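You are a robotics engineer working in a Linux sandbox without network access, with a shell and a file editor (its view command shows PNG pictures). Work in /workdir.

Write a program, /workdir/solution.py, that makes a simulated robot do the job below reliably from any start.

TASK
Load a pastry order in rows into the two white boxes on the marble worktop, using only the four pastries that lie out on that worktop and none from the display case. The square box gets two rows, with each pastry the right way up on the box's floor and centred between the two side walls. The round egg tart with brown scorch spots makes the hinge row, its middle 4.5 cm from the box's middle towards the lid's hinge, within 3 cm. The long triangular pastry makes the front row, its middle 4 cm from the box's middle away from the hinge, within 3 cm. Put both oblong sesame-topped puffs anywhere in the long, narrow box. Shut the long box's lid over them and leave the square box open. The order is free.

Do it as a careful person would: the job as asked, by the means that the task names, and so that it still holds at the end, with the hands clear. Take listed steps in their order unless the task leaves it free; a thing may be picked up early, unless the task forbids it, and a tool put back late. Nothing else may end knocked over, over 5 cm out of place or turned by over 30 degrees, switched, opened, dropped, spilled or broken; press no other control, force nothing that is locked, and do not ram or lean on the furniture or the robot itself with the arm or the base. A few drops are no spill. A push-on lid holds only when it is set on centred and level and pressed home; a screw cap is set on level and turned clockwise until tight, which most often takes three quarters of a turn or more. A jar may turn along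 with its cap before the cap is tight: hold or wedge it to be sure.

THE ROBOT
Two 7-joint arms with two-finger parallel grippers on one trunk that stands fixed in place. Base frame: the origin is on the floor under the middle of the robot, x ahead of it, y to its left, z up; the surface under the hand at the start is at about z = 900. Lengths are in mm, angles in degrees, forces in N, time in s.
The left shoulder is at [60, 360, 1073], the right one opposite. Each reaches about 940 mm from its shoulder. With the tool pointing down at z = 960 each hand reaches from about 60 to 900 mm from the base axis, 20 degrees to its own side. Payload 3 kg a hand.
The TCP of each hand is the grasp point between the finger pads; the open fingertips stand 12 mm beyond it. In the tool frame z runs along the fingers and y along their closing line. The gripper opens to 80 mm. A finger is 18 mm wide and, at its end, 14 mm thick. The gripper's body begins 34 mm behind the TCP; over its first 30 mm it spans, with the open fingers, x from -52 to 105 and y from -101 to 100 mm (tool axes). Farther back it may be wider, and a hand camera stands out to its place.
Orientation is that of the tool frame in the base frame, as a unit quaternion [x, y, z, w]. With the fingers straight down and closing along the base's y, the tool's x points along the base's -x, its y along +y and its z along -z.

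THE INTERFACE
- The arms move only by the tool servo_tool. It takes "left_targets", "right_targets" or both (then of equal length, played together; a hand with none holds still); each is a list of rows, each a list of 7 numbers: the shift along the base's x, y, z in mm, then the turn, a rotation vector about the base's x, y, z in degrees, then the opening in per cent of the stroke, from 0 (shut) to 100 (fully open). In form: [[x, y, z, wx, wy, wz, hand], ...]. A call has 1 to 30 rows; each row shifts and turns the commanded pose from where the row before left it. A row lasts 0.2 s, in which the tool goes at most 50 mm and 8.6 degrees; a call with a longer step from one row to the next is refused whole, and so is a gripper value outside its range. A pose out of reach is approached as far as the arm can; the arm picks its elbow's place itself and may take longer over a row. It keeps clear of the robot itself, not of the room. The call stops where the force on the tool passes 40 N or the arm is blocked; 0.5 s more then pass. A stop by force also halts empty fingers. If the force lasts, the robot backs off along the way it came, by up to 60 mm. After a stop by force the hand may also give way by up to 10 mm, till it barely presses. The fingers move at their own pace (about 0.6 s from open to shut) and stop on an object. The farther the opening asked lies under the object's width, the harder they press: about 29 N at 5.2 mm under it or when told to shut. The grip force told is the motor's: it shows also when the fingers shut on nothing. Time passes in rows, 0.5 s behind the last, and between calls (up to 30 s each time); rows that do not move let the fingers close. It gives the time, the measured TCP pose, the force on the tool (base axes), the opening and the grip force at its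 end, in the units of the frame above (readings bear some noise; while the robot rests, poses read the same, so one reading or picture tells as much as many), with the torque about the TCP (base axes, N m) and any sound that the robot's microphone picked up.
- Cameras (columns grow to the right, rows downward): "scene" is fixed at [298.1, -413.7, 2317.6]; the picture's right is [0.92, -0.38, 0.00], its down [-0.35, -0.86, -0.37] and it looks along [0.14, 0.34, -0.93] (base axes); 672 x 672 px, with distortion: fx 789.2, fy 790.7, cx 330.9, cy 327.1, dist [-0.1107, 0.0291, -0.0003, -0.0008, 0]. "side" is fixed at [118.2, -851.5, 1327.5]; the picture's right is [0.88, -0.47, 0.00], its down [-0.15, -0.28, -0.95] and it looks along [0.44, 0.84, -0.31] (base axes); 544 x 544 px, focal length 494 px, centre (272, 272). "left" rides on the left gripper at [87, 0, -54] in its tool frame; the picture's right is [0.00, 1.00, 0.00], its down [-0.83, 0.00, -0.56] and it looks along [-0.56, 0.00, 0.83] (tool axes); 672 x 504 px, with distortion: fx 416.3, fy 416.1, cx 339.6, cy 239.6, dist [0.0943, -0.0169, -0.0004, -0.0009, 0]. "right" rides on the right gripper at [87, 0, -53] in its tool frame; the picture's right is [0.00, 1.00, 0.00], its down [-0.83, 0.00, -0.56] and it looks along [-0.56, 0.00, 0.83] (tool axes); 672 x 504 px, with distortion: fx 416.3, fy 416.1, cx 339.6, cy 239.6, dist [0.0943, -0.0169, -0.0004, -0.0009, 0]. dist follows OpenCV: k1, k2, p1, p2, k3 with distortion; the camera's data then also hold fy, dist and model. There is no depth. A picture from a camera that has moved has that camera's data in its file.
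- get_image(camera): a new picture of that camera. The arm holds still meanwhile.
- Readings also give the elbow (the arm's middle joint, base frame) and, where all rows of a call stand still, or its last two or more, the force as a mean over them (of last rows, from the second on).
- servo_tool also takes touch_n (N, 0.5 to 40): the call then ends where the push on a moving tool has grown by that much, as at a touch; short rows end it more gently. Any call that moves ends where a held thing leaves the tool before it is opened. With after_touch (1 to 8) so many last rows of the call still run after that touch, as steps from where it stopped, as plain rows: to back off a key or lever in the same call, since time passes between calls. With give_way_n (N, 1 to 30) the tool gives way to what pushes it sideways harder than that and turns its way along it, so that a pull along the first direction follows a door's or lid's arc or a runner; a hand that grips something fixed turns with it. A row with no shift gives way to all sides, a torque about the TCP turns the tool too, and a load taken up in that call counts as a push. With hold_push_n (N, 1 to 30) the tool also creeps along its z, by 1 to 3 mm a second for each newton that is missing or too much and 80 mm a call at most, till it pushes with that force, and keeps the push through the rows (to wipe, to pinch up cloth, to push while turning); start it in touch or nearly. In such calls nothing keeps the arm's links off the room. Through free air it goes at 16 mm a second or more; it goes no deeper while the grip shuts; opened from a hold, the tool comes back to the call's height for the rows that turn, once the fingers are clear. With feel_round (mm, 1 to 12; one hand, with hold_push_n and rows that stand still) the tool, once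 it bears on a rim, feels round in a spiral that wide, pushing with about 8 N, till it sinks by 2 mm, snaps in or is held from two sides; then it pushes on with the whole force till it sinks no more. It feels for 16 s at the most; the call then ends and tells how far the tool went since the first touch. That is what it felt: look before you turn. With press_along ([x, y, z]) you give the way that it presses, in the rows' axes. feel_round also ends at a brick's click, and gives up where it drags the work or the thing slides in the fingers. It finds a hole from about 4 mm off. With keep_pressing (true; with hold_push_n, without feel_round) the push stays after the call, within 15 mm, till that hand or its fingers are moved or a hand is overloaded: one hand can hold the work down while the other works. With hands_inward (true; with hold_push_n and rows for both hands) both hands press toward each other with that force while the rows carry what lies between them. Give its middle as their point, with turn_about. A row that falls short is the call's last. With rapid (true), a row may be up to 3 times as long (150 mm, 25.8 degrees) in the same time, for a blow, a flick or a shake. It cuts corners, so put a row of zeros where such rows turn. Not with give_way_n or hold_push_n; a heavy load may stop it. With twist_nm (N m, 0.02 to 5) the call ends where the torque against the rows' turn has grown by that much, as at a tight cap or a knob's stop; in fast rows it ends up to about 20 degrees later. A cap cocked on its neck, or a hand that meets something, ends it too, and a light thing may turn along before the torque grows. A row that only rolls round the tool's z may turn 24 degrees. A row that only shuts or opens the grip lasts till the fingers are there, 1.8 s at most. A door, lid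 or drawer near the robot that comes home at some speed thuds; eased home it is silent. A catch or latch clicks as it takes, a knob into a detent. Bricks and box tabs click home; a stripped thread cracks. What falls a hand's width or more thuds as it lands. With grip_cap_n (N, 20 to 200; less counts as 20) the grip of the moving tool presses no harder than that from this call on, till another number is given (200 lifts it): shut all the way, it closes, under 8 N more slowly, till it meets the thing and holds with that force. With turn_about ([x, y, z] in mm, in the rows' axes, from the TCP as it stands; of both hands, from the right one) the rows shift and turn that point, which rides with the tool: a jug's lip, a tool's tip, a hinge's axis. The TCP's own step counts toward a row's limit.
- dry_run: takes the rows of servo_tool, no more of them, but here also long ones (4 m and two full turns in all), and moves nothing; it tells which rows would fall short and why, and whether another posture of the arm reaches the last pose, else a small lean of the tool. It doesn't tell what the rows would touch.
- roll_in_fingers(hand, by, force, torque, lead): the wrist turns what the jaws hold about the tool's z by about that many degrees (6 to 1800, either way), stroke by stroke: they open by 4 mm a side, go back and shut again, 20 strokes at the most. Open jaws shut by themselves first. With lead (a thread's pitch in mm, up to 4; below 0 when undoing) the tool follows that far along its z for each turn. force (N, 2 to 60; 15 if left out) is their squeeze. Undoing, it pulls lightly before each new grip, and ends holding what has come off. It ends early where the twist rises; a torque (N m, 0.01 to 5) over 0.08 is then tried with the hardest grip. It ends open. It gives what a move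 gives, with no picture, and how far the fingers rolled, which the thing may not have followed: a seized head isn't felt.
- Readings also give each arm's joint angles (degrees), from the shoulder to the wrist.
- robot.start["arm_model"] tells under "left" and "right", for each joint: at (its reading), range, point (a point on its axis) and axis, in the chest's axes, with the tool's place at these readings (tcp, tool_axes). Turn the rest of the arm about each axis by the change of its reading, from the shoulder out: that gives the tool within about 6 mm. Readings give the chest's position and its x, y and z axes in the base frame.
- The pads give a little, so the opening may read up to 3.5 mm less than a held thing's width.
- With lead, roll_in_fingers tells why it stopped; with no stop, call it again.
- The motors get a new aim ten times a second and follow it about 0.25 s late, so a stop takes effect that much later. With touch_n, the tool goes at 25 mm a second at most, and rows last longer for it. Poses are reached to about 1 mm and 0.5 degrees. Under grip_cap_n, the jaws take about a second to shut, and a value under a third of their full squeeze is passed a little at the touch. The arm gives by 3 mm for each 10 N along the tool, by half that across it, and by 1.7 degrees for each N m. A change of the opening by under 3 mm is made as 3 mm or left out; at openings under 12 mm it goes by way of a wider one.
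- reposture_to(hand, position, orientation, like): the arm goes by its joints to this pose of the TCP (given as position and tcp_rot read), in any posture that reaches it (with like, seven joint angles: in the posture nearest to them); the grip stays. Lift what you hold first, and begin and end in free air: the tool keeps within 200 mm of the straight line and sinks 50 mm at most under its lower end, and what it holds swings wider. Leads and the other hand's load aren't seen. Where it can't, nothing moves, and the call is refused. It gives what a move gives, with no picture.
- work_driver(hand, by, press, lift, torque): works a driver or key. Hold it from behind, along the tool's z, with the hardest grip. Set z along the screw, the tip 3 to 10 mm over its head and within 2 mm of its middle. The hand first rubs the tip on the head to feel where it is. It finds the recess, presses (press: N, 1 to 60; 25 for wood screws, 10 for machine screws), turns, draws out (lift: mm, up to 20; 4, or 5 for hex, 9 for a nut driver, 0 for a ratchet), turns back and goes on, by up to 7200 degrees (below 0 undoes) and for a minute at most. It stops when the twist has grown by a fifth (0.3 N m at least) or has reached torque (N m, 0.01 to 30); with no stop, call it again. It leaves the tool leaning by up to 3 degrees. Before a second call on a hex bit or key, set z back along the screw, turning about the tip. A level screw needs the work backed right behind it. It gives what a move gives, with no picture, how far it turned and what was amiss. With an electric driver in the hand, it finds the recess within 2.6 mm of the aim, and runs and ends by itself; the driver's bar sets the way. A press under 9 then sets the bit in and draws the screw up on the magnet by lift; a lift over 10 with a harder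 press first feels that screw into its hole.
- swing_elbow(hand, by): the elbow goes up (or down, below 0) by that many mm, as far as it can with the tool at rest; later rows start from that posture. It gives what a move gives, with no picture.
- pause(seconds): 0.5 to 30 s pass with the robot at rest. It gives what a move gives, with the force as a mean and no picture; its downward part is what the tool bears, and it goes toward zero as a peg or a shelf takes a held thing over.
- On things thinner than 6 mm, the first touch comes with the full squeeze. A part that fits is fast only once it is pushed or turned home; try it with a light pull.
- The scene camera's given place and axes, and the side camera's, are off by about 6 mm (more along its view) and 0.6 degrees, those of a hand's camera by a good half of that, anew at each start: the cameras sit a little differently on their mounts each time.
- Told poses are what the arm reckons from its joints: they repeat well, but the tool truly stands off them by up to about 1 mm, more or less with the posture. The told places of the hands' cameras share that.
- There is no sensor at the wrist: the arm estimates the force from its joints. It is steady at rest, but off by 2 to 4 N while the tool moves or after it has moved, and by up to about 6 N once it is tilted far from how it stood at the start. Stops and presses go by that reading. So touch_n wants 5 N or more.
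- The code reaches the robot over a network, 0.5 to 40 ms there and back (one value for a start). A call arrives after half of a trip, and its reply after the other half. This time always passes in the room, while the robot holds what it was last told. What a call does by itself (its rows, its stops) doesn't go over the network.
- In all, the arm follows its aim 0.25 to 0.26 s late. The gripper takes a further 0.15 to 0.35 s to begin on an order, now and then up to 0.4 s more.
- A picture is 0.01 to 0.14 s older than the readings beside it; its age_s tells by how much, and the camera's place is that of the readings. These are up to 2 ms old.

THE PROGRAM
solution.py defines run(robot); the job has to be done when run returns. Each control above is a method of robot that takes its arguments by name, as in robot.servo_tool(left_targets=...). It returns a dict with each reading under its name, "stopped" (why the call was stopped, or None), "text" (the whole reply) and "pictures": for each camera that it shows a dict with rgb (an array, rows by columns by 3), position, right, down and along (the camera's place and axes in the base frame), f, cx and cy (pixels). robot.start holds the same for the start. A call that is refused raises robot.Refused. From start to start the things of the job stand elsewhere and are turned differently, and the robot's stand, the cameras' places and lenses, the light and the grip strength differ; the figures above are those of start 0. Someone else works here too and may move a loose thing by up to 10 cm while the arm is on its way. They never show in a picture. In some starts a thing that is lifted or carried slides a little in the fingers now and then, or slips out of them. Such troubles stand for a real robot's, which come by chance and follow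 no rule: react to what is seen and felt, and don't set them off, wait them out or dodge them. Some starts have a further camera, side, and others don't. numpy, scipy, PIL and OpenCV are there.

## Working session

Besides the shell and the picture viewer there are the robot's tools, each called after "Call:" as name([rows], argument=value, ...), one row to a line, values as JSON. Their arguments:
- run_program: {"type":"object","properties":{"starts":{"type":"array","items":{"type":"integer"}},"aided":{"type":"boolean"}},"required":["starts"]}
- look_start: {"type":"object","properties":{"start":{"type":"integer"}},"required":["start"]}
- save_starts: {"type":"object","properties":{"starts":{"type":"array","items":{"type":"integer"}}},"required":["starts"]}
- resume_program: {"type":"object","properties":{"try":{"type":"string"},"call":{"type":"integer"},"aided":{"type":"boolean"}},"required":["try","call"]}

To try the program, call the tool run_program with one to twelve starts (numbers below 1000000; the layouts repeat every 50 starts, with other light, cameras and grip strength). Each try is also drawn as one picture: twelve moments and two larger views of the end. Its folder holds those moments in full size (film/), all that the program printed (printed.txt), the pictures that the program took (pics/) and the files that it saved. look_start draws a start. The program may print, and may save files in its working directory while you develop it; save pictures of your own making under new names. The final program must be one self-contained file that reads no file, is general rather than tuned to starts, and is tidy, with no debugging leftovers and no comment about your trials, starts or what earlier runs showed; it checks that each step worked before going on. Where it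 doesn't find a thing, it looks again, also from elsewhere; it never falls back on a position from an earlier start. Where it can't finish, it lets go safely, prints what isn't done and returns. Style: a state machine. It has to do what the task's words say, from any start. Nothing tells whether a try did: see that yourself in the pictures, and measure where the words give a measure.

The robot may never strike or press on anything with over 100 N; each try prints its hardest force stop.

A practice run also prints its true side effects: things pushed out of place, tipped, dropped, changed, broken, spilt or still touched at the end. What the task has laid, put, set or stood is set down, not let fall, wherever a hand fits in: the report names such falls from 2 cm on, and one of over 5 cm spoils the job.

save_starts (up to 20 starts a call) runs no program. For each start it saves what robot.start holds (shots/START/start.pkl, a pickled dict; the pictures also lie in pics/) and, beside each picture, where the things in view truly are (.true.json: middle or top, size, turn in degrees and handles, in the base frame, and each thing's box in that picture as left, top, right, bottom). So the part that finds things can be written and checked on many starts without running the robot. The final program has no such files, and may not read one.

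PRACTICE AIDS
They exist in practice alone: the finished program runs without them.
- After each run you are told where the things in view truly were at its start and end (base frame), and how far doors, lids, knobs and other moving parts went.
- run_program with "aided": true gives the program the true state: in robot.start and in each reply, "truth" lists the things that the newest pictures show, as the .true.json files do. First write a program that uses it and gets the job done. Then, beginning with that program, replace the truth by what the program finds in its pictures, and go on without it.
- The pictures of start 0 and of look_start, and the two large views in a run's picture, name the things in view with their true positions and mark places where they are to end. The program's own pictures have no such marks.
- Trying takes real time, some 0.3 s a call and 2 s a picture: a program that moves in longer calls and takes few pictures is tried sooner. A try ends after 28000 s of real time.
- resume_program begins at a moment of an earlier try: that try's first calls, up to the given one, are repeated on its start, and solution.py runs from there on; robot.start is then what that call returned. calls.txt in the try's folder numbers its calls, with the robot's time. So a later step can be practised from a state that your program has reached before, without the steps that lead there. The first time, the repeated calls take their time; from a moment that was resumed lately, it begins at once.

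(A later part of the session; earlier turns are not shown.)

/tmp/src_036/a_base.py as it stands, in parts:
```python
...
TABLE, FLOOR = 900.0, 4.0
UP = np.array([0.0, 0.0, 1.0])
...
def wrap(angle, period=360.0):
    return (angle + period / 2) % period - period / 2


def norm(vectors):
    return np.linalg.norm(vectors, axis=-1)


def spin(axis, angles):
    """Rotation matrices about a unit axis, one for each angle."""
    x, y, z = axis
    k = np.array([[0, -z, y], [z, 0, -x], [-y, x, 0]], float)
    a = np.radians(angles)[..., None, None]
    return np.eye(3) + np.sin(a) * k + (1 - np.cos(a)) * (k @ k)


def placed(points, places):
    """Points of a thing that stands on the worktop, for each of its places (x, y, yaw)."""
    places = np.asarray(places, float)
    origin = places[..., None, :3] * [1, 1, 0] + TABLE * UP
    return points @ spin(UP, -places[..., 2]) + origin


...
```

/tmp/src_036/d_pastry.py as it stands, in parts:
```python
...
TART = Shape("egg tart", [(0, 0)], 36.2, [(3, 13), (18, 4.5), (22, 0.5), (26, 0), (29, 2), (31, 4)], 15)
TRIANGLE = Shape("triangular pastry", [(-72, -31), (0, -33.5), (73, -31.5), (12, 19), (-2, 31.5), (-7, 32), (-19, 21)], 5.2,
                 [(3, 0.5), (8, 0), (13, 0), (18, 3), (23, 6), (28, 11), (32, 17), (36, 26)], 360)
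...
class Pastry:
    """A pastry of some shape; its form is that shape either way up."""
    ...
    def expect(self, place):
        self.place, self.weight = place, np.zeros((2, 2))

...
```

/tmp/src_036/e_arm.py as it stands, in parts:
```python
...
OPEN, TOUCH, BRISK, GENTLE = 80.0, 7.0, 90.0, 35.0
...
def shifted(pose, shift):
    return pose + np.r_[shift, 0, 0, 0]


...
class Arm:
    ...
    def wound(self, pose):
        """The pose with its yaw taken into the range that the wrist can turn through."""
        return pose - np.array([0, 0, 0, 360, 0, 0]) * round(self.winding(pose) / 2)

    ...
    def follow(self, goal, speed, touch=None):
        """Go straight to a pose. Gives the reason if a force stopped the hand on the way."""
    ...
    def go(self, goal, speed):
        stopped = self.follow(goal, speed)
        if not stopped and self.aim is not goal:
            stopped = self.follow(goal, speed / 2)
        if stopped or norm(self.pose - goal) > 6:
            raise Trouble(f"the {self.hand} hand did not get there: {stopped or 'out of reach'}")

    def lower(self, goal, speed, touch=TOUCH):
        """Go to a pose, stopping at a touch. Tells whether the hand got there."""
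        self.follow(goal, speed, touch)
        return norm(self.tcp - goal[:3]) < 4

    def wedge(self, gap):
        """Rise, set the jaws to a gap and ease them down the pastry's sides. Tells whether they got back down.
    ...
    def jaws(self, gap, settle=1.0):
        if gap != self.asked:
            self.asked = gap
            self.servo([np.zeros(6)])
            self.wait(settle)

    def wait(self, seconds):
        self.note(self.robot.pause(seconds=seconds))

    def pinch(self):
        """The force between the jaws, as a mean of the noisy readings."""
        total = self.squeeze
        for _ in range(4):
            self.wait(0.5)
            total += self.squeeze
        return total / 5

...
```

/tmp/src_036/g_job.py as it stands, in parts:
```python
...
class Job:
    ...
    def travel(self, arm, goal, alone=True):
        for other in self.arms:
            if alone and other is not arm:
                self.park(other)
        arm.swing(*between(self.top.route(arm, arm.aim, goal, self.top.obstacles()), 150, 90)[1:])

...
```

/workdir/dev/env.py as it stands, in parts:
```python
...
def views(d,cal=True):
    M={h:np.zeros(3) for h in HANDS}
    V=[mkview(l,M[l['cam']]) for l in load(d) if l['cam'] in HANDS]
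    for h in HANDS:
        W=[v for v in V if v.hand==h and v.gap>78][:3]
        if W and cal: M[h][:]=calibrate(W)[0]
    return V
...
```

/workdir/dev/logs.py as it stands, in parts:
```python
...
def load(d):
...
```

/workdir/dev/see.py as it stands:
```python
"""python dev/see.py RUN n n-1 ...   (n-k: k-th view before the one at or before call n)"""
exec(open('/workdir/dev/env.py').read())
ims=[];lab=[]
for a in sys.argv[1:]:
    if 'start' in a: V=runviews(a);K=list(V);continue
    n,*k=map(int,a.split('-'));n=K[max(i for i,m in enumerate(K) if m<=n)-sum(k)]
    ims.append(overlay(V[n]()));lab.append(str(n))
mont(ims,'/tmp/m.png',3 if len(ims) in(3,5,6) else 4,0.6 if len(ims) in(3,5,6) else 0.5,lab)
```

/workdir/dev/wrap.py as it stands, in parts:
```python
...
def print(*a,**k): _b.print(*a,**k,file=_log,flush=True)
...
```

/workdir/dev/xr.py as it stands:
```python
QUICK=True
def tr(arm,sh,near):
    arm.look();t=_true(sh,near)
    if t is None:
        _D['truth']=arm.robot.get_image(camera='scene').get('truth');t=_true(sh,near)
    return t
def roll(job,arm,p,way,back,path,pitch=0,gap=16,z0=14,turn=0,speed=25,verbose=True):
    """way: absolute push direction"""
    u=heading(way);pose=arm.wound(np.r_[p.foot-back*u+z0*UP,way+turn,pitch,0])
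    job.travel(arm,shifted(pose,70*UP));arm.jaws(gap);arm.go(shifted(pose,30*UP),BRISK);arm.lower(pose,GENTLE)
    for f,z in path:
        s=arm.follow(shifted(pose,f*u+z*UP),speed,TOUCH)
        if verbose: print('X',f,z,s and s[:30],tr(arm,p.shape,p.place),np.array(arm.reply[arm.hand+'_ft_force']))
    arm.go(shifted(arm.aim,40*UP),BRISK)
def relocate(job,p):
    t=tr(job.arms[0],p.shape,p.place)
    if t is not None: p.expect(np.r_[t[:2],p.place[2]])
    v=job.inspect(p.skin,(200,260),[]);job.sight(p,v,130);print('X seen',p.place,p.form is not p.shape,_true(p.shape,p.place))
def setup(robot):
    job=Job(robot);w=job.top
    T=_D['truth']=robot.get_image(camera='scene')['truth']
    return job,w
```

View /tmp/m.png

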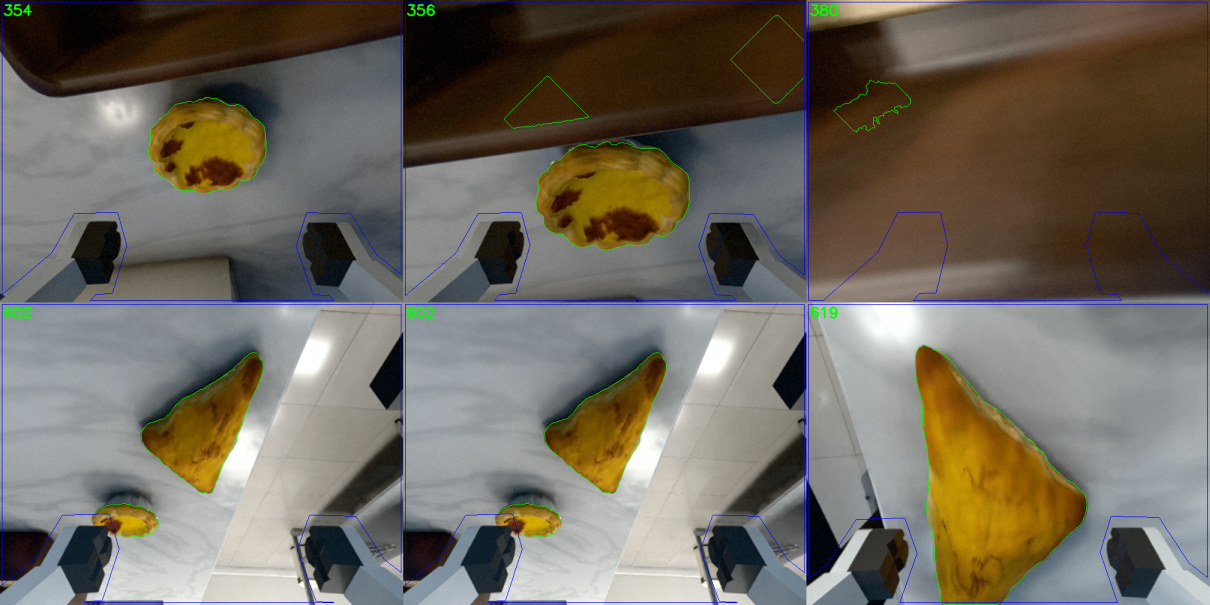

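```bash
cd /workdir && cat > dev/tilts.py <<'E'
"""per lift: pinch and true tilts seen at the track stops"""
import sys,re,glob
for d in sorted(sum((glob.glob(f'/workdir/runs/{p}*') for p in sys.argv[2:]),[])):
    try: L=open(d+'/out.txt').read().split('\n')
    except OSError: continue
    out=[];cur=None
    for l in L:
        if l.startswith('  move'):
            cur=[] if sys.argv[1] in l else None
            if cur is not None: out.append(cur)
        elif cur is not None and l.startswith('  pinch') and not cur: cur.append('p'+l.split()[1][:3])
        elif cur is not None and l.startswith('  track'): cur.append(l.split()[-1])
        elif cur is not None and l.startswith('PUT_BACK'): cur.append('PB')
    if any(out): print(d.split('/')[-1].replace('start',''),' | '.join(' '.join(c) for c in out if c))
E
python dev/tilts.py triang 026 027 028 029 03 04; echo; python dev/tilts.py egg 026 027 028 029 03 04 | grep -v "^[0-9_]* p...\( [01]\)*$"
```

```text
026_0 p2.4 0 0 0 0
026_10 p2.1 0 0 1 1
026_15 p2.8 0 0 60 PB PB | p3.0 0 0 1 1
026_19 p3.0 0 0 1 1
026_36 p2.4 2 2 0 PB | p2.4 0 0 0 1
026_8 p2.3 0 0 0 0
028_15 p2.7 0 0 PB | p3.0 2 0 PB | p2.9 1 1 1 1 1 1 1 1
029_25 p2.4 1
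029_36 p2.6 0 0 0 0 0 0 0 0 1
029_4 p2.3 0 0 0 0 0 0 0 0
029_9 p2.9 0 0 0 0 0 0 0 0 0 0
031_18 p2.9 0 0 0 0 0 0 0 0 0
031_2 p3.6 0 0 0 0 0 0
031_25 p2.2 1 1 1 1 1 1
031_35 p2.2 1 1 1 1 1 1 1
032_2 p3.8 0 0 0 0 1 1
034_1 p2.2 0 0 1 0 | p2.7 0 0 0 0 0 0 0 0
034_11 p3.3 0 0 2 2 2 2
034_12 p3.7 0 0 167 PB | p0.0
034_3 p3.1 0 0 0 0 0
034_35 p1.6 1 1 1 1 1 1 1
034_5 p3.5 0 0 0 0 0 0 0
034_6 p2.5 1 1 1 1 0 0
034_7 p2.9 0 0 0 0 0 0 PB | p3.1 0 0 0 0 0 0 0
037_6 p2.5 0 0 0 0 0 0
040_13 p3.8 0 0 0 0 0 0
040_16 p3.3 0 0 0 0 0 0
040_17 p3.7 0 0 0 0 0 0
040_20 p2.7 0 0 0 0 0 0 1
040_21 p2.8 0 0 0 0 0 0 0 0
040_22 p3.1 0 0 0 0 0 0 0 0 0 0
040_24 p3.0 0 0 0 0 0 0
040_26 p2.1 11 55 PB | p2.0 11 PB | p2.5 11 55 PB | p2.3 11 55 PB | p2.6 11 55 PB | p2.4 10 55 PB

028_15 p1.3 0 0 0 0 | p1.2 0 0 0 0 0 0 0 0 0
029_9 p1.6 0 0 0 PB | p1.7 0 0 0 0 PB | p1.6 0 0 0 0 PB | p1.7 0 0 0 0 0 0 0
034_12 p1.4 0 0 0 0 0 PB | p1.2 0 0 0 0 0 0
```

```bash
cd /workdir && cat > dev/xg.py <<'E'
def trial(job,arm,p,x,z,hold,dyaw=0,pitch=-9,turn=180):
    t=tr(arm,TRIANGLE,p.place);p.expect(t[:3])
    pose=arm.wound(np.r_[placed(np.array([[x,0,0]]),p.place)[0,:2],TABLE+z,p.place[2]+turn+dyaw,pitch,0])
    if norm(arm.aim-pose)>90: job.travel(arm,shifted(pose,70*UP))
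    arm.jaws(80);arm.go(shifted(pose,30*UP),BRISK);arm.lower(pose,GENTLE);arm.jaws(75)
    ok=arm.wedge(hold);pin=arm.pinch();t=tr(arm,TRIANGLE,p.place)
    rel=(arm.tcp-np.r_[t[:2],0])@spin(UP,t[2]);r=[];b=arm.aim;g=arm.gap
    for h in(14,40):
        arm.go(shifted(b,h*UP),GENTLE*1.5);r.append(tr(arm,TRIANGLE,p.place)[4])
        if r[-1]>6: break
    else:
        arm.wait(5);r.append(tr(arm,TRIANGLE,p.place)[4])
    arm.follow(shifted(b,1*UP),GENTLE);arm.jaws(78);arm.go(shifted(b,32*UP),BRISK)
    print('X',(x,z,hold,dyaw,pitch),ok,f'pinch {pin:.1f} gap {g} rel',rel,f'dyaw {wrap(b[3]-t[2],180):.1f} tilt',np.array(r))
def _run(robot):
    job,w=setup(robot);w.square.place=np.array(SQ);w.long.place=np.array(LG);w.long.lid=0
    p=Pastry(TRIANGLE,np.array(TRI));w.pastries=[p,Pastry(TART,np.array(TA))]
    for v in VARIANTS: trial(job,job.arms[ARM],p,*v)
SQ,LG,TRI,TA,ARM=[557,60,118.],[589,-243,-57.],[454,364,265.],[533,499,0.],1
E
dev/mk "$(cat dev/xr.py dev/xg.py; echo 'VARIANTS=[(-3,14,64.8),(-7,14,64.8),(-10,14,64.8),(0,14,64.8),(2.5,14,64.8),(-3,14,64.8,6),(-3,14,64.8,-6),(-3,17,64.8),(-3,14,63.3),(-3,14,62),(-3,14,64.8,0,0)]')"
```

```text
undefined {'trouble', 'tocsr', 'col'} unused set() long []
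built
```

Call:
resume_program(try="040_start26", call=304, aided=true)

```text
start 26: the program ran to its end; ended at 491 s after 2 calls; force stops 0; side effects: none; picture: runs/041_start26/film.png
truly, at the start (base frame, mm): portuguese egg tart middle [533.0, 499.0, 915.0], turned -132.0 degrees; four-tart box top [557.0, 60.0, 901.0], turned 118.0 degrees; curry puff middle [454.0, 364.0, 918.0], turned -95.0 degrees; sesame pork puff middle [436.0, -128.0, 919.0], turned 40.0 degrees; long puff box top [589.0, -243.0, 901.0], turned -57.0 degrees; sesame pork puff middle [363.0, -264.0, 919.0], turned -116.0 degrees; long puff box lid middle [637.0, -212.0, 1008.0], turned to 98.0 degrees (shut 0.0, open 115.0); four-tart box lid middle [442.0, -2.0, 1038.0], turned to 115.0 degrees (shut 0.0, open 115.0); long puff box middle [589.0, -243.0, 926.0], turned -57.0 degrees; four-tart box middle [557.0, 60.0, 925.0], turned 118.0 degrees; tongs middle [513.0, -520.0, 915.0], turned -5.0 degrees
truly, at the end (base frame, mm): portuguese egg tart middle [533.0, 499.0, 915.0], turned -132.0 degrees; four-tart box top [557.0, 60.0, 901.0], turned 118.0 degrees; curry puff middle [454.0, 364.0, 918.0], turned -95.0 degrees; sesame pork puff middle [607.0, -274.0, 923.0], turned 34.0 degrees; sesame pork puff middle [567.0, -211.0, 923.0], turned 31.0 degrees; long puff box lid middle [584.0, -246.0, 952.0], turned to -0.0 degrees (shut 0.0, open 115.0); long puff box middle [589.0, -243.0, 926.0], turned -57.0 degrees; tongs middle [513.0, -520.0, 915.0], turned -5.0 degrees; four-tart box lid middle [442.0, -2.0, 1038.0], turned to 115.0 degrees (shut 0.0, open 115.0); four-tart box middle [557.0, 60.0, 925.0], turned 118.0 degrees
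truly, parts that move: long puff box lid turns from 0 (shut) to 115 (open) degrees: 98 at the start, -0 to 98 on the way, -0 at the end; four-tart box lid turns from 0 (shut) to 115 (open) degrees: 115 at the start, 115 to 115 on the way, 115 at the end
EXCEPTION
```

```bash
cd /workdir && cat > dev/xs <<'E'
#!/bin/sh
d=$(ls -d /workdir/runs/* | tail -1); echo $d; grep "^X\|Trace\|Error\|Trouble" $d/out.txt | sed 's/  */ /g' | cut -c1-150 | head -${1:-70}
E
chmod +x dev/xs; dev/xs
```

```text
/workdir/runs/041_start26
Traceback (most recent call last):
<run_path>.Trouble: no free way for the right hand
```

```bash
cd /workdir && sed -i 's/trial(job,job.arms\[ARM\],p,\*v)/trial(job,job.arms[v[0]],p,*v[1:])/; s/pitch=-9,/pitch=-13,/' dev/xg.py && dev/mk "$(cat dev/xr.py dev/xg.py; echo 'VARIANTS=[(0,-3,14,64.8),(0,-3,14,64.8,0,0),(0,-7,14,64.8),(0,-10,14,64.8),(0,0,14,64.8),(0,2.5,14,64.8),(0,-3,14,64.8,6),(0,-3,14,64.8,-6),(0,-3,17,64.8),(0,-3,14,63.3),(0,-3,14,62)]')"
```

```text
undefined {'trouble', 'col', 'tocsr'} unused set() long []
built
```

Call:
resume_program(try="040_start26", call=304, aided=true)

```text
start 26: the program ran to its end; ended at 903 s after 414 calls; force stops 0; side effects: none; picture: runs/042_start26/film.png
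truly, at the start (base frame, mm): portuguese egg tart middle [533.0, 499.0, 915.0], turned -132.0 degrees; four-tart box top [557.0, 60.0, 901.0], turned 118.0 degrees; curry puff middle [454.0, 364.0, 918.0], turned -95.0 degrees; sesame pork puff middle [436.0, -128.0, 919.0], turned 40.0 degrees; long puff box top [589.0, -243.0, 901.0], turned -57.0 degrees; sesame pork puff middle [363.0, -264.0, 919.0], turned -116.0 degrees; long puff box lid middle [637.0, -212.0, 1008.0], turned to 98.0 degrees (shut 0.0, open 115.0); four-tart box lid middle [442.0, -2.0, 1038.0], turned to 115.0 degrees (shut 0.0, open 115.0); long puff box middle [589.0, -243.0, 926.0], turned -57.0 degrees; four-tart box middle [557.0, 60.0, 925.0], turned 118.0 degrees; tongs middle [513.0, -520.0, 915.0], turned -5.0 degrees
truly, at the end (base frame, mm): portuguese egg tart middle [533.0, 499.0, 915.0], turned -132.0 degrees; four-tart box top [557.0, 60.0, 901.0], turned 118.0 degrees; curry puff middle [478.0, 378.0, 918.0], turned -87.0 degrees; long puff box lid middle [584.0, -246.0, 952.0], turned to -0.0 degrees (shut 0.0, open 115.0); four-tart box middle [557.0, 60.0, 925.0], turned 118.0 degrees; tea bag sachet middle [714.0, 625.0, 910.0], turned -95.0 degrees; four-tart box lid middle [442.0, -2.0, 1038.0], turned to 115.0 degrees (shut 0.0, open 115.0); tea bag sachet middle [789.0, 618.0, 910.0], turned -94.0 degrees; tea bag sachet middle [722.0, 705.0, 910.0], turned -96.0 degrees; wooden tea box middle [759.0, 701.0, 930.0], turned -95.0 degrees
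truly, parts that move: long puff box lid turns from 0 (shut) to 115 (open) degrees: 98 at the start, -0 to 98 on the way, -0 at the end; four-tart box lid turns from 0 (shut) to 115 (open) degrees: 115 at the start, 115 to 115 on the way, 115 at the end
```

```bash
cd /workdir && dev/xs
```

```text
/workdir/runs/042_start26
X (-3, 14, 64.8, 0, -13) True pinch 2.0 gap 66.8 rel [ 0.3 -3.7 914.1] dyaw 0.0 tilt [0. 0. 0.]
X (-3, 14, 64.8, 0, 0) True pinch 2.4 gap 65.6 rel [ -4.3 -3.5 913.5] dyaw 0.0 tilt [0. 0. 0.]
X (-7, 14, 64.8, 0, -13) True pinch 1.4 gap 66.4 rel [ -5.5 -2.7 914.5] dyaw -0.1 tilt [0. 0. 0.]
X (-10, 14, 64.8, 0, -13) True pinch 2.6 gap 65.6 rel [ -9.5 -3.6 914.2] dyaw 1.0 tilt [0. 0. 0.]
X (0, 14, 64.8, 0, -13) True pinch 2.2 gap 65.6 rel [ 1.2 -3.7 914.1] dyaw -2.1 tilt [9.]
X (2.5, 14, 64.8, 0, -13) True pinch 2.2 gap 65.2 rel [ 4. -3.8 914. ] dyaw -2.0 tilt [0. 0. 0.]
X (-3, 14, 64.8, 6, -13) True pinch 1.9 gap 66.0 rel [ -0.8 -3.2 914.3] dyaw 2.0 tilt [0. 0. 0.]
X (-3, 14, 64.8, -6, -13) True pinch 2.6 gap 66.4 rel [ -2.9 -3.5 914.1] dyaw -4.0 tilt [8.]
X (-3, 17, 64.8, 0, -13) True pinch 2.0 gap 65.6 rel [ -2.3 -3.2 916.6] dyaw -2.0 tilt [10.]
X (-3, 14, 63.3, 0, -13) True pinch 2.1 gap 65.2 rel [ -0.7 -3.9 914.2] dyaw -2.1 tilt [9.]
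X (-3, 14, 62, 0, -13) True pinch 2.9 gap 63.6 rel [ -1.1 -4.3 914.2] dyaw 0.0 tilt [0. 0. 0.]
```

```bash
cd /workdir && dev/mk "$(cat dev/xr.py dev/xg.py; echo 'VARIANTS=[(0,x,z,64.8,d,p) for z,p in((17,-13),(14,0)) for d in(3,6,10) for x in(-7,-3,1)]+[(0,-3,13,64.8,0,0),(0,-3,13,64.8,-3,0),(0,-8,14,64.8,-3,0),(0,-8,17,64.8,0,0),(0,-3,17,62,-3,0)]')"
```

```text
undefined {'tocsr', 'col', 'trouble'} unused set() long []
built
```

Call:
resume_program(try="040_start26", call=304, aided=true)

```text
start 26: the program ran to its end; ended at 1067 s after 575 calls; force stops 0; side effects: curry puff broken; picture: runs/043_start26/film.png
truly, at the start (base frame, mm): portuguese egg tart middle [533.0, 499.0, 915.0], turned -132.0 degrees; four-tart box top [557.0, 60.0, 901.0], turned 118.0 degrees; curry puff middle [454.0, 364.0, 918.0], turned -95.0 degrees; sesame pork puff middle [436.0, -128.0, 919.0], turned 40.0 degrees; long puff box top [589.0, -243.0, 901.0], turned -57.0 degrees; sesame pork puff middle [363.0, -264.0, 919.0], turned -116.0 degrees; long puff box lid middle [637.0, -212.0, 1008.0], turned to 98.0 degrees (shut 0.0, open 115.0); four-tart box lid middle [442.0, -2.0, 1038.0], turned to 115.0 degrees (shut 0.0, open 115.0); long puff box middle [589.0, -243.0, 926.0], turned -57.0 degrees; four-tart box middle [557.0, 60.0, 925.0], turned 118.0 degrees; tongs middle [513.0, -520.0, 915.0], turned -5.0 degrees
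truly, at the end (base frame, mm): portuguese egg tart middle [533.0, 499.0, 915.0], turned -132.0 degrees; four-tart box top [557.0, 60.0, 901.0], turned 118.0 degrees; curry puff middle [445.0, 359.0, 917.0], turned -48.0 degrees; long puff box lid middle [584.0, -246.0, 952.0], turned to -0.0 degrees (shut 0.0, open 115.0); four-tart box middle [557.0, 60.0, 925.0], turned 118.0 degrees; four-tart box lid middle [442.0, -2.0, 1038.0], turned to 115.0 degrees (shut 0.0, open 115.0); tea bag sachet middle [714.0, 625.0, 910.0], turned -95.0 degrees; tea bag sachet middle [789.0, 618.0, 910.0], turned -94.0 degrees; tea bag sachet middle [722.0, 705.0, 910.0], turned -96.0 degrees
truly, parts that move: long puff box lid turns from 0 (shut) to 115 (open) degrees: 98 at the start, -0 to 98 on the way, -0 at the end; four-tart box lid turns from 0 (shut) to 115 (open) degrees: 115 at the start, 115 to 115 on the way, 115 at the end
EXCEPTION
```

```bash
cd /workdir && dev/xs
```

```text
/workdir/runs/043_start26
X (-7, 17, 64.8, 3, -13) True pinch 2.3 gap 66.0 rel [ -7.8 -1.7 916.9] dyaw 2.5 tilt [0. 0. 0.]
X (-3, 17, 64.8, 3, -13) False pinch 1.9 gap 65.2 rel [ -1.5 -2.7 925.5] dyaw 2.0 tilt [0. 0. 0.]
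X (1, 17, 64.8, 3, -13) True pinch 2.4 gap 66.0 rel [ 2.5 -3.2 914.8] dyaw 0.0 tilt [0. 0. 0.]
X (-7, 17, 64.8, 6, -13) True pinch 2.6 gap 66.0 rel [ -8.4 -3.2 916.1] dyaw 5.0 tilt [0. 0. 0.]
X (-3, 17, 64.8, 6, -13) True pinch 2.6 gap 66.4 rel [ -2.8 2.4 915.5] dyaw 4.0 tilt [0. 0. 0.]
X (1, 17, 64.8, 6, -13) True pinch 1.9 gap 66.0 rel [ 6.7 2.9 915.6] dyaw -1.0 tilt [1. 1. 1.]
X (-7, 17, 64.8, 10, -13) True pinch 1.9 gap 65.6 rel [ -8.9 1.3 917.5] dyaw 10.0 tilt [1. 2. 1.]
X (-3, 17, 64.8, 10, -13) True pinch 2.1 gap 66.0 rel [ -3.5 2.7 916.3] dyaw 7.0 tilt [2. 2. 2.]
X (1, 17, 64.8, 10, -13) True pinch 1.9 gap 65.6 rel [ 4.4 3.4 916.6] dyaw 0.0 tilt [10.]
X (-7, 14, 64.8, 3, 0) True pinch 2.1 gap 65.6 rel [ -7. 2.7 914.5] dyaw 1.9 tilt [1. 1. 1.]
X (-3, 14, 64.8, 3, 0) True pinch 2.4 gap 65.6 rel [ -2.4 2.8 914.4] dyaw 0.9 tilt [1. 1. 2.]
X (1, 14, 64.8, 3, 0) True pinch 2.2 gap 65.6 rel [ 0.2 2.5 914.1] dyaw -0.2 tilt [1. 1. 1.]
X (-7, 14, 64.8, 6, 0) True pinch 2.3 gap 65.6 rel [ -7.9 3. 913.4] dyaw 4.2 tilt [2. 2. 2.]
X (-3, 14, 64.8, 6, 0) True pinch 2.3 gap 65.6 rel [ -3.9 2.4 912.8] dyaw 4.0 tilt [1. 1. 1.]
X (1, 14, 64.8, 6, 0) True pinch 2.4 gap 66.0 rel [ -0.1 2.8 914.5] dyaw 1.9 tilt [12.]
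Traceback (most recent call last):
<run_path>.Trouble: no free way for the left hand
```

```bash
cd /workdir && export OMP_NUM_THREADS=1 OPENBLAS_NUM_THREADS=1; grep -n "STOP\|SOUND\|sink" runs/043_start26/out.txt | cut -c1-140 | head -30; python - <<'E'
import pickle
V=pickle.load(open('/workdir/runs/043_start26/views.pkl','rb'))
last=None
for v in V:
    for t in v['truth'] or []:
        if t['name']=='curry puff':
            k={a:b for a,b in t.items() if a not in('centre','yaw','tilt','box','boxes','name')}
            k=str({a:b for a,b in k.items() if 'box' not in a and 'pic' not in a})[:200]
            if k!=last: print(v['n'],t['centre'],t['yaw'],k)
            last=k
print([v['n'] for v in V][:32])
E
tail -12 runs/043_start26/out.txt | head -3 | cut -c1-150
```

```text
6:    STOP stopped in row 1 (left hand): the held thing left the tool; the commanded pose is now the 
7:    sink #35 True 916.9 65.6 1.9
17:    sink #69 False 927.0 66.4 4.1
28:    sink #108 True 914.8 66.0 2.5
38:    sink #146 True 916.2 66.0 2.8
48:    sink #184 True 916.0 66.4 2.8
58:    sink #222 True 915.6 66.0 1.8
69:    sink #260 True 917.5 65.6 2.2
71:    STOP stopped in row 1 (left hand): the held thing left the tool; the commanded pose is now the 
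80:    sink #299 True 916.3 66.0 2.6
82:    STOP stopped in row 1 (left hand): the held thing left the tool; the commanded pose is now the 
91:    STOP stopped in row 1 (left hand): the held thing left the tool; the commanded pose is now the 
92:    sink #339 True 916.6 66.0 2.2
101:    STOP stopped in row 1 (left hand): the held thing left the tool; the commanded pose is now the 
102:    STOP stopped in row 1 (left hand): the held thing left the tool; the commanded pose is now the 
103:    sink #372 True 914.5 65.6 2.4
113:    STOP stopped in row 1 (left hand): the held thing left the tool; the commanded pose is now the 
114:    sink #410 True 914.5 65.6 1.9
124:    STOP stopped in row 1 (left hand): the held thing left the tool; the commanded pose is now the 
125:    STOP stopped in row 1 (left hand): the held thing left the tool; the commanded pose is now the 
126:    sink #448 True 914.1 65.6 2.0
136:    STOP stopped in row 1 (left hand): the held thing left the tool; the commanded pose is now the 
137:    sink #486 True 913.4 65.6 2.1
147:    STOP stopped in row 1 (left hand): the held thing left the tool; the commanded pose is now the 
148:    sink #524 True 913.1 65.6 2.1
150:    STOP stopped in row 1 (left hand): the held thing left the tool; the commanded pose is now the 
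159:    STOP stopped in row 1 (left hand): the held thing left the tool; the commanded pose is now the 
160:    sink #563 True 914.5 66.0 2.3
2 [454.0, 364.0, 918.0] -95.0 {'size': [155.0, 76.0, 36.0], 'foot_top_z': [900.0, 936.0]}
42 [457.0, 363.0, 931.0] -94.0 {'size': [155.0, 76.0, 36.0], 'foot_top_z': [913.0, 949.0]}
44 [456.0, 364.0, 957.0] -94.0 {'size': [155.0, 76.0, 36.0], 'foot_top_z': [939.0, 975.0]}
51 [455.0, 363.0, 918.0] -94.0 {'size': [155.0, 76.0, 36.0], 'foot_top_z': [900.0, 936.0]}
74 [458.0, 364.0, 919.0] -93.0 {'size': [155.0, 76.0, 36.0], 'foot_top_z': [899.0, 938.0]}
76 [458.0, 364.0, 918.0] -92.0 {'size': [155.0, 76.0, 36.0], 'foot_top_z': [900.0, 936.0]}
115 [460.0, 366.0, 931.0] -89.0 {'size': [155.0, 76.0, 36.0], 'foot_top_z': [913.0, 950.0]}
117 [460.0, 365.0, 958.0] -89.0 {'size': [155.0, 76.0, 36.0], 'foot_top_z': [940.0, 976.0]}
124 [458.0, 366.0, 918.0] -89.0 {'size': [155.0, 76.0, 36.0], 'foot_top_z': [900.0, 936.0]}
153 [461.0, 365.0, 931.0] -88.0 {'size': [155.0, 76.0, 36.0], 'foot_top_z': [913.0, 950.0]}
155 [461.0, 365.0, 958.0] -88.0 {'size': [155.0, 76.0, 36.0], 'foot_top_z': [939.0, 976.0]}
162 [460.0, 365.0, 918.0] -88.0 {'size': [155.0, 76.0, 36.0], 'foot_top_z': [900.0, 936.0]}
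191 [458.0, 366.0, 932.0] -86.0 {'size': [155.0, 76.0, 36.0], 'foot_top_z': [914.0, 950.0]}
193 [458.0, 365.0, 958.0] -86.0 {'size': [155.0, 76.0, 36.0], 'foot_top_z': [940.0, 976.0]}
195 [458.0, 366.0, 958.0] -86.0 {'size': [155.0, 76.0, 36.0], 'foot_top_z': [939.0, 976.0]}
200 [459.0, 366.0, 918.0] -86.0 {'size': [155.0, 76.0, 36.0], 'foot_top_z': [900.0, 936.0]}
227 [455.0, 371.0, 917.0] -79.0 {'size': [155.0, 76.0, 36.0], 'foot_top_z': [898.0, 937.0]}
229 [455.0, 371.0, 930.0] -79.0 {'size': [155.0, 76.0, 36.0], 'foot_top_z': [911.0, 950.0]}
231 [455.0, 371.0, 957.0] -79.0 {'size': [155.0, 76.0, 36.0], 'foot_top_z': [937.0, 977.0]}
233 [455.0, 371.0, 957.0] -79.0 {'size': [155.0, 76.0, 36.0], 'foot_top_z': [937.0, 976.0]}
238 [455.0, 371.0, 917.0] -79.0 {'size': [155.0, 76.0, 36.0], 'foot_top_z': [897.0, 937.0]}
268 [454.0, 369.0, 931.0] -79.0 {'size': [155.0, 76.0, 36.0], 'foot_top_z': [911.0, 951.0]}
270 [454.0, 369.0, 956.0] -79.0 {'size': [155.0, 76.0, 36.0], 'foot_top_z': [936.0, 976.0]}
277 [455.0, 369.0, 917.0] -78.0 {'size': [155.0, 76.0, 36.0], 'foot_top_z': [897.0, 937.0]}
307 [453.0, 368.0, 930.0] -75.0 {'size': [155.0, 76.0, 36.0], 'foot_top_z': [910.0, 950.0]}
309 [453.0, 368.0, 956.0] -75.0 {'size': [155.0, 76.0, 36.0], 'foot_top_z': [936.0, 976.0]}
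316 [454.0, 368.0, 917.0] -74.0 {'size': [155.0, 76.0, 36.0], 'foot_top_z': [897.0, 937.0]}
346 [450.0, 371.0, 930.0] -64.0 {'size': [155.0, 76.0, 36.0], 'foot_top_z': [896.0, 963.0]}
351 [452.0, 370.0, 917.0] -63.0 {'size': [155.0, 76.0, 36.0], 'foot_top_z': [897.0, 937.0]}
377 [450.0, 369.0, 917.0] -62.0 {'size': [155.0, 76.0, 36.0], 'foot_top_z': [898.0, 937.0]}
379 [450.0, 369.0, 931.0] -62.0 {'size': [155.0, 76.0, 36.0], 'foot_top_z': [911.0, 950.0]}
381 [450.0, 369.0, 957.0] -62.0 {'size': [155.0, 76.0, 36.0], 'foot_top_z': [938.0, 977.0]}
388 [451.0, 369.0, 917.0] -62.0 {'size': [155.0, 76.0, 36.0], 'foot_top_z': [897.0, 937.0]}
415 [449.0, 368.0, 917.0] -60.0 {'size': [155.0, 76.0, 36.0], 'foot_top_z': [898.0, 937.0]}
417 [449.0, 368.0, 931.0] -60.0 {'size': [155.0, 76.0, 36.0], 'foot_top_z': [911.0, 951.0]}
419 [449.0, 368.0, 957.0] -60.0 {'size': [155.0, 76.0, 36.0], 'foot_top_z': [937.0, 977.0]}
421 [449.0, 368.0, 957.0] -60.0 {'size': [155.0, 76.0, 36.0], 'foot_top_z': [936.0, 977.0]}
426 [449.0, 368.0, 917.0] -60.0 {'size': [155.0, 76.0, 36.0], 'foot_top_z': [897.0, 937.0]}
453 [447.0, 366.0, 917.0] -57.0 {'size': [155.0, 76.0, 36.0], 'foot_top_z': [898.0, 937.0]}
455 [446.0, 366.0, 931.0] -57.0 {'size': [155.0, 76.0, 36.0], 'foot_top_z': [912.0, 951.0]}
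457 [446.0, 366.0, 957.0] -57.0 {'size': [155.0, 76.0, 36.0], 'foot_top_z': [938.0, 977.0]}
464 [447.0, 366.0, 917.0] -57.0 {'size': [155.0, 76.0, 36.0], 'foot_top_z': [897.0, 937.0]}
493 [445.0, 363.0, 931.0] -55.0 {'size': [155.0, 76.0, 36.0], 'foot_top_z': [911.0, 951.0]}
495 [446.0, 363.0, 958.0] -55.0 {'size': [155.0, 76.0, 36.0], 'foot_top_z': [938.0, 977.0]}
497 [445.0, 363.0, 957.0] -55.0 {'size': [155.0, 76.0, 36.0], 'foot_top_z': [937.0, 977.0]}
502 [446.0, 364.0, 917.0] -55.0 {'size': [155.0, 76.0, 36.0], 'foot_top_z': [897.0, 937.0]}
529 [445.0, 362.0, 917.0] -53.0 {'size': [155.0, 76.0, 36.0], 'foot_top_z': [898.0, 937.0]}
532 [445.0, 362.0, 930.0] -53.0 {'size': [155.0, 76.0, 36.0], 'foot_top_z': [911.0, 950.0]}
534 [445.0, 361.0, 957.0] -53.0 {'size': [155.0, 76.0, 36.0], 'foot_top_z': [937.0, 976.0]}
541 [446.0, 362.0, 917.0] -53.0 {'size': [155.0, 76.0, 36.0], 'foot_top_z': [897.0, 937.0]}
568 [445.0, 359.0, 917.0] -49.0 {'size': [155.0, 76.0, 36.0], 'foot_top_z': [898.0, 937.0]}
570 [442.0, 360.0, 930.0] -49.0 {'size': [155.0, 76.0, 36.0], 'foot_top_z': [894.0, 965.0]}
575 [445.0, 359.0, 917.0] -48.0 {'size': [155.0, 76.0, 36.0], 'foot_top_z': [897.0, 937.0]}
[2, 40, 42, 44, 46, 51, 74, 76, 78, 80, 86, 113, 115, 117, 119, 124, 151, 153, 155, 157, 162, 189, 191, 193, 195, 200, 227, 229, 231, 233, 238, 265]
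                       ~~~~~^^^^^^^^^^^^^^^^^^^^^^^^^^^^^
  File "solution.py", line 1928, in trial
    if norm(arm.aim-pose)>90: job.travel(arm,shifted(pose,70*UP))
```

```bash
cd /workdir && export OMP_NUM_THREADS=1 OPENBLAS_NUM_THREADS=1; python dev/see.py 043_start26 51 86 151 162 189 200 227 238; dev/lg 043_start26 125 226 | cut -c1-120
```

```text
pics 74 views 72
 >127 l [458, 373, 947, 97, -13, 0] off 0.7 0.2 el 6 F [ 2.4 -0.2 -1.2] gap 78.0 sq 0.1
 >128 l [458, 373, 917, 97, -13, 0] off 0.5 0.3 el 4 F [ 2. -0.9 1.8] gap 78.0 sq 0.1
 >131 l [458, 373, 944, 97, -13, 0] off 0.6 0.3 el 7 F [ 1.4 -0.9 -1.7] gap 75.2 sq 0.1
 sink #146 True 916.2 66.0 2.8
 pinch 2.64 gap 66.0
 >152 l [458, 373, 929, 97, -13, 0] off 0.3 0.3 el 6 F [ 1.7 0.9 -1.6] gap 66.4 sq 1.4
 >154 l [458, 373, 955, 97, -13, 0] off 0.7 0.3 el 7 F [ 3.1 -0.9 -2.8] gap 66.4 sq 1.7
 >158 l [458, 373, 916, 97, -13, 0] off 1.3 0.2 el 4 F [ 2.3 -0.8 1.1] gap 66.4 sq 3.0
 >161 l [458, 373, 947, 97, -13, 0] off 1.0 0.3 el 7 F [ 0.8 -0.8 -1. ] gap 78.4 sq 0.1
X (-7, 17, 64.8, 6, -13) True pinch 2.6 gap 66.0 rel [ -8.4 -3.2 916.1] dyaw 5.0 tilt [0. 0. 0.]
 >165 l [460, 368, 947, 98, -13, 0] off 1.2 0.3 el 7 F [ 2.4 0.9 -0.1] gap 78.4 sq 0.0
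 >166 l [460, 368, 917, 98, -13, 0] off 1.2 0.3 el 5 F [ 2.8 -0.5 1.4] gap 78.4 sq 0.1
 >169 l [460, 368, 944, 98, -13, 0] off 1.1 0.3 el 7 F [ 1.3 1. -1.9] gap 76.0 sq 0.1
 sink #184 True 916.0 66.4 2.8
 pinch 2.56 gap 66.4
 >190 l [460, 368, 928, 98, -13, 0] off 1.2 0.3 el 6 F [ 3.2 -0.9 -1.9] gap 66.4 sq 1.7
 >192 l [460, 368, 954, 98, -13, 0] off 1.8 0.3 el 9 F [ 1.7 -1.8 -1.6] gap 66.4 sq 2.7
 >196 l [460, 368, 915, 98, -13, 0] off 1.6 0.3 el 5 F [2.7 0.2 1.1] gap 66.4 sq 2.1
 >199 l [460, 368, 946, 98, -13, 0] off 0.9 0.3 el 7 F [ 2.2 -0.6 -0.6] gap 78.4 sq 0.0
X (-3, 17, 64.8, 6, -13) True pinch 2.6 gap 66.4 rel [ -2.8 2.4 915.5] dyaw 4.0 tilt [0. 0. 0.]
 >203 l [459, 365, 947, 100, -13, 0] off 1.0 0.3 el 8 F [ 1.8 1.4 -0.2] gap 78.4 sq 0.0
 >204 l [459, 365, 917, 100, -13, 0] off 1.4 0.3 el 5 F [ 2.5 -0.4 1.4] gap 78.4 sq 0.1
 >207 l [459, 365, 944, 100, -13, 0] off 1.7 0.3 el 8 F [ 3.4 0.6 -0.9] gap 74.8 sq 0.1
 sink #222 True 915.6 66.0 1.8
 pinch 1.86 gap 66.0
```

View /tmp/m.png

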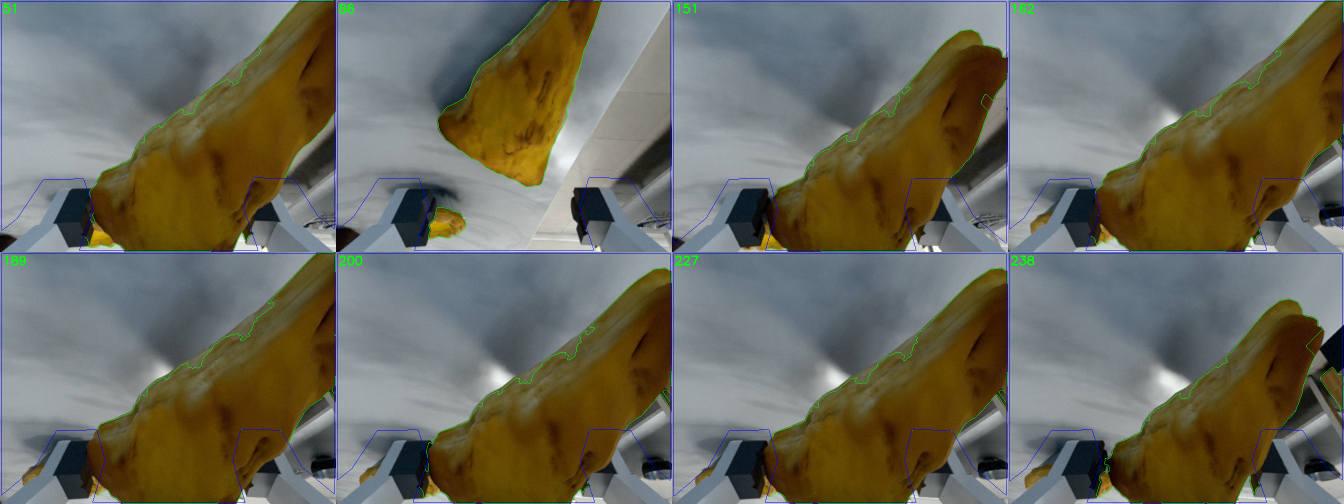

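```bash
cd /workdir && dev/mk "
def _run(robot): robot.pause(seconds=0.5)"; sed -n '386,392p' runs/043_start26/calls.txt
```

```text
undefined {'tocsr', 'trouble', 'col'} unused set() long []
built
386 577.9 s servo_tool
387 579.4 s pause
388 580.4 s servo_tool
389 581.1 s servo_tool
390 581.1 s get_image
391 581.9 s servo_tool
392 583.4 s pause
```

Call:
resume_program(try="043_start26", call=466, aided=true)

```text
start 26: the program ran to its end; ended at 659 s after 1 calls; force stops 0; side effects: none; picture: runs/044_start26/film.png
truly, at the start (base frame, mm): portuguese egg tart middle [533.0, 499.0, 915.0], turned -132.0 degrees; four-tart box top [557.0, 60.0, 901.0], turned 118.0 degrees; curry puff middle [454.0, 364.0, 918.0], turned -95.0 degrees; sesame pork puff middle [436.0, -128.0, 919.0], turned 40.0 degrees; long puff box top [589.0, -243.0, 901.0], turned -57.0 degrees; sesame pork puff middle [363.0, -264.0, 919.0], turned -116.0 degrees; long puff box lid middle [637.0, -212.0, 1008.0], turned to 98.0 degrees (shut 0.0, open 115.0); four-tart box lid middle [442.0, -2.0, 1038.0], turned to 115.0 degrees (shut 0.0, open 115.0); long puff box middle [589.0, -243.0, 926.0], turned -57.0 degrees; four-tart box middle [557.0, 60.0, 925.0], turned 118.0 degrees; tongs middle [513.0, -520.0, 915.0], turned -5.0 degrees
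truly, at the end (base frame, mm): portuguese egg tart middle [533.0, 499.0, 915.0], turned -132.0 degrees; four-tart box top [557.0, 60.0, 901.0], turned 118.0 degrees; curry puff middle [460.0, 365.0, 918.0], turned -88.0 degrees; long puff box lid middle [584.0, -246.0, 952.0], turned to -0.0 degrees (shut 0.0, open 115.0); four-tart box middle [557.0, 60.0, 925.0], turned 118.0 degrees; tea bag sachet middle [714.0, 625.0, 910.0], turned -95.0 degrees; four-tart box lid middle [442.0, -2.0, 1038.0], turned to 115.0 degrees (shut 0.0, open 115.0); tea bag sachet middle [789.0, 618.0, 910.0], turned -94.0 degrees; tea bag sachet middle [722.0, 705.0, 910.0], turned -96.0 degrees; wooden tea box middle [759.0, 701.0, 930.0], turned -95.0 degrees
truly, parts that move: long puff box lid turns from 0 (shut) to 115 (open) degrees: 98 at the start, -0 to 98 on the way, -0 at the end; four-tart box lid turns from 0 (shut) to 115 (open) degrees: 115 at the start, 115 to 115 on the way, 115 at the end
```

Call:
resume_program(try="043_start26", call=504, aided=true)

```text
start 26: the program ran to its end; ended at 697 s after 1 calls; force stops 0; side effects: none; picture: runs/045_start26/film.png
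truly, at the start (base frame, mm): portuguese egg tart middle [533.0, 499.0, 915.0], turned -132.0 degrees; four-tart box top [557.0, 60.0, 901.0], turned 118.0 degrees; curry puff middle [454.0, 364.0, 918.0], turned -95.0 degrees; sesame pork puff middle [436.0, -128.0, 919.0], turned 40.0 degrees; long puff box top [589.0, -243.0, 901.0], turned -57.0 degrees; sesame pork puff middle [363.0, -264.0, 919.0], turned -116.0 degrees; long puff box lid middle [637.0, -212.0, 1008.0], turned to 98.0 degrees (shut 0.0, open 115.0); four-tart box lid middle [442.0, -2.0, 1038.0], turned to 115.0 degrees (shut 0.0, open 115.0); long puff box middle [589.0, -243.0, 926.0], turned -57.0 degrees; four-tart box middle [557.0, 60.0, 925.0], turned 118.0 degrees; tongs middle [513.0, -520.0, 915.0], turned -5.0 degrees
truly, at the end (base frame, mm): portuguese egg tart middle [533.0, 499.0, 915.0], turned -132.0 degrees; four-tart box top [557.0, 60.0, 901.0], turned 118.0 degrees; curry puff middle [459.0, 365.0, 918.0], turned -85.0 degrees; long puff box lid middle [584.0, -246.0, 952.0], turned to -0.0 degrees (shut 0.0, open 115.0); four-tart box middle [557.0, 60.0, 925.0], turned 118.0 degrees; tea bag sachet middle [714.0, 625.0, 910.0], turned -95.0 degrees; four-tart box lid middle [442.0, -2.0, 1038.0], turned to 115.0 degrees (shut 0.0, open 115.0); tea bag sachet middle [789.0, 618.0, 910.0], turned -94.0 degrees; tea bag sachet middle [722.0, 705.0, 910.0], turned -96.0 degrees; wooden tea box middle [759.0, 701.0, 930.0], turned -95.0 degrees
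truly, parts that move: long puff box lid turns from 0 (shut) to 115 (open) degrees: 98 at the start, -0 to 98 on the way, -0 at the end; four-tart box lid turns from 0 (shut) to 115 (open) degrees: 115 at the start, 115 to 115 on the way, 115 at the end
```

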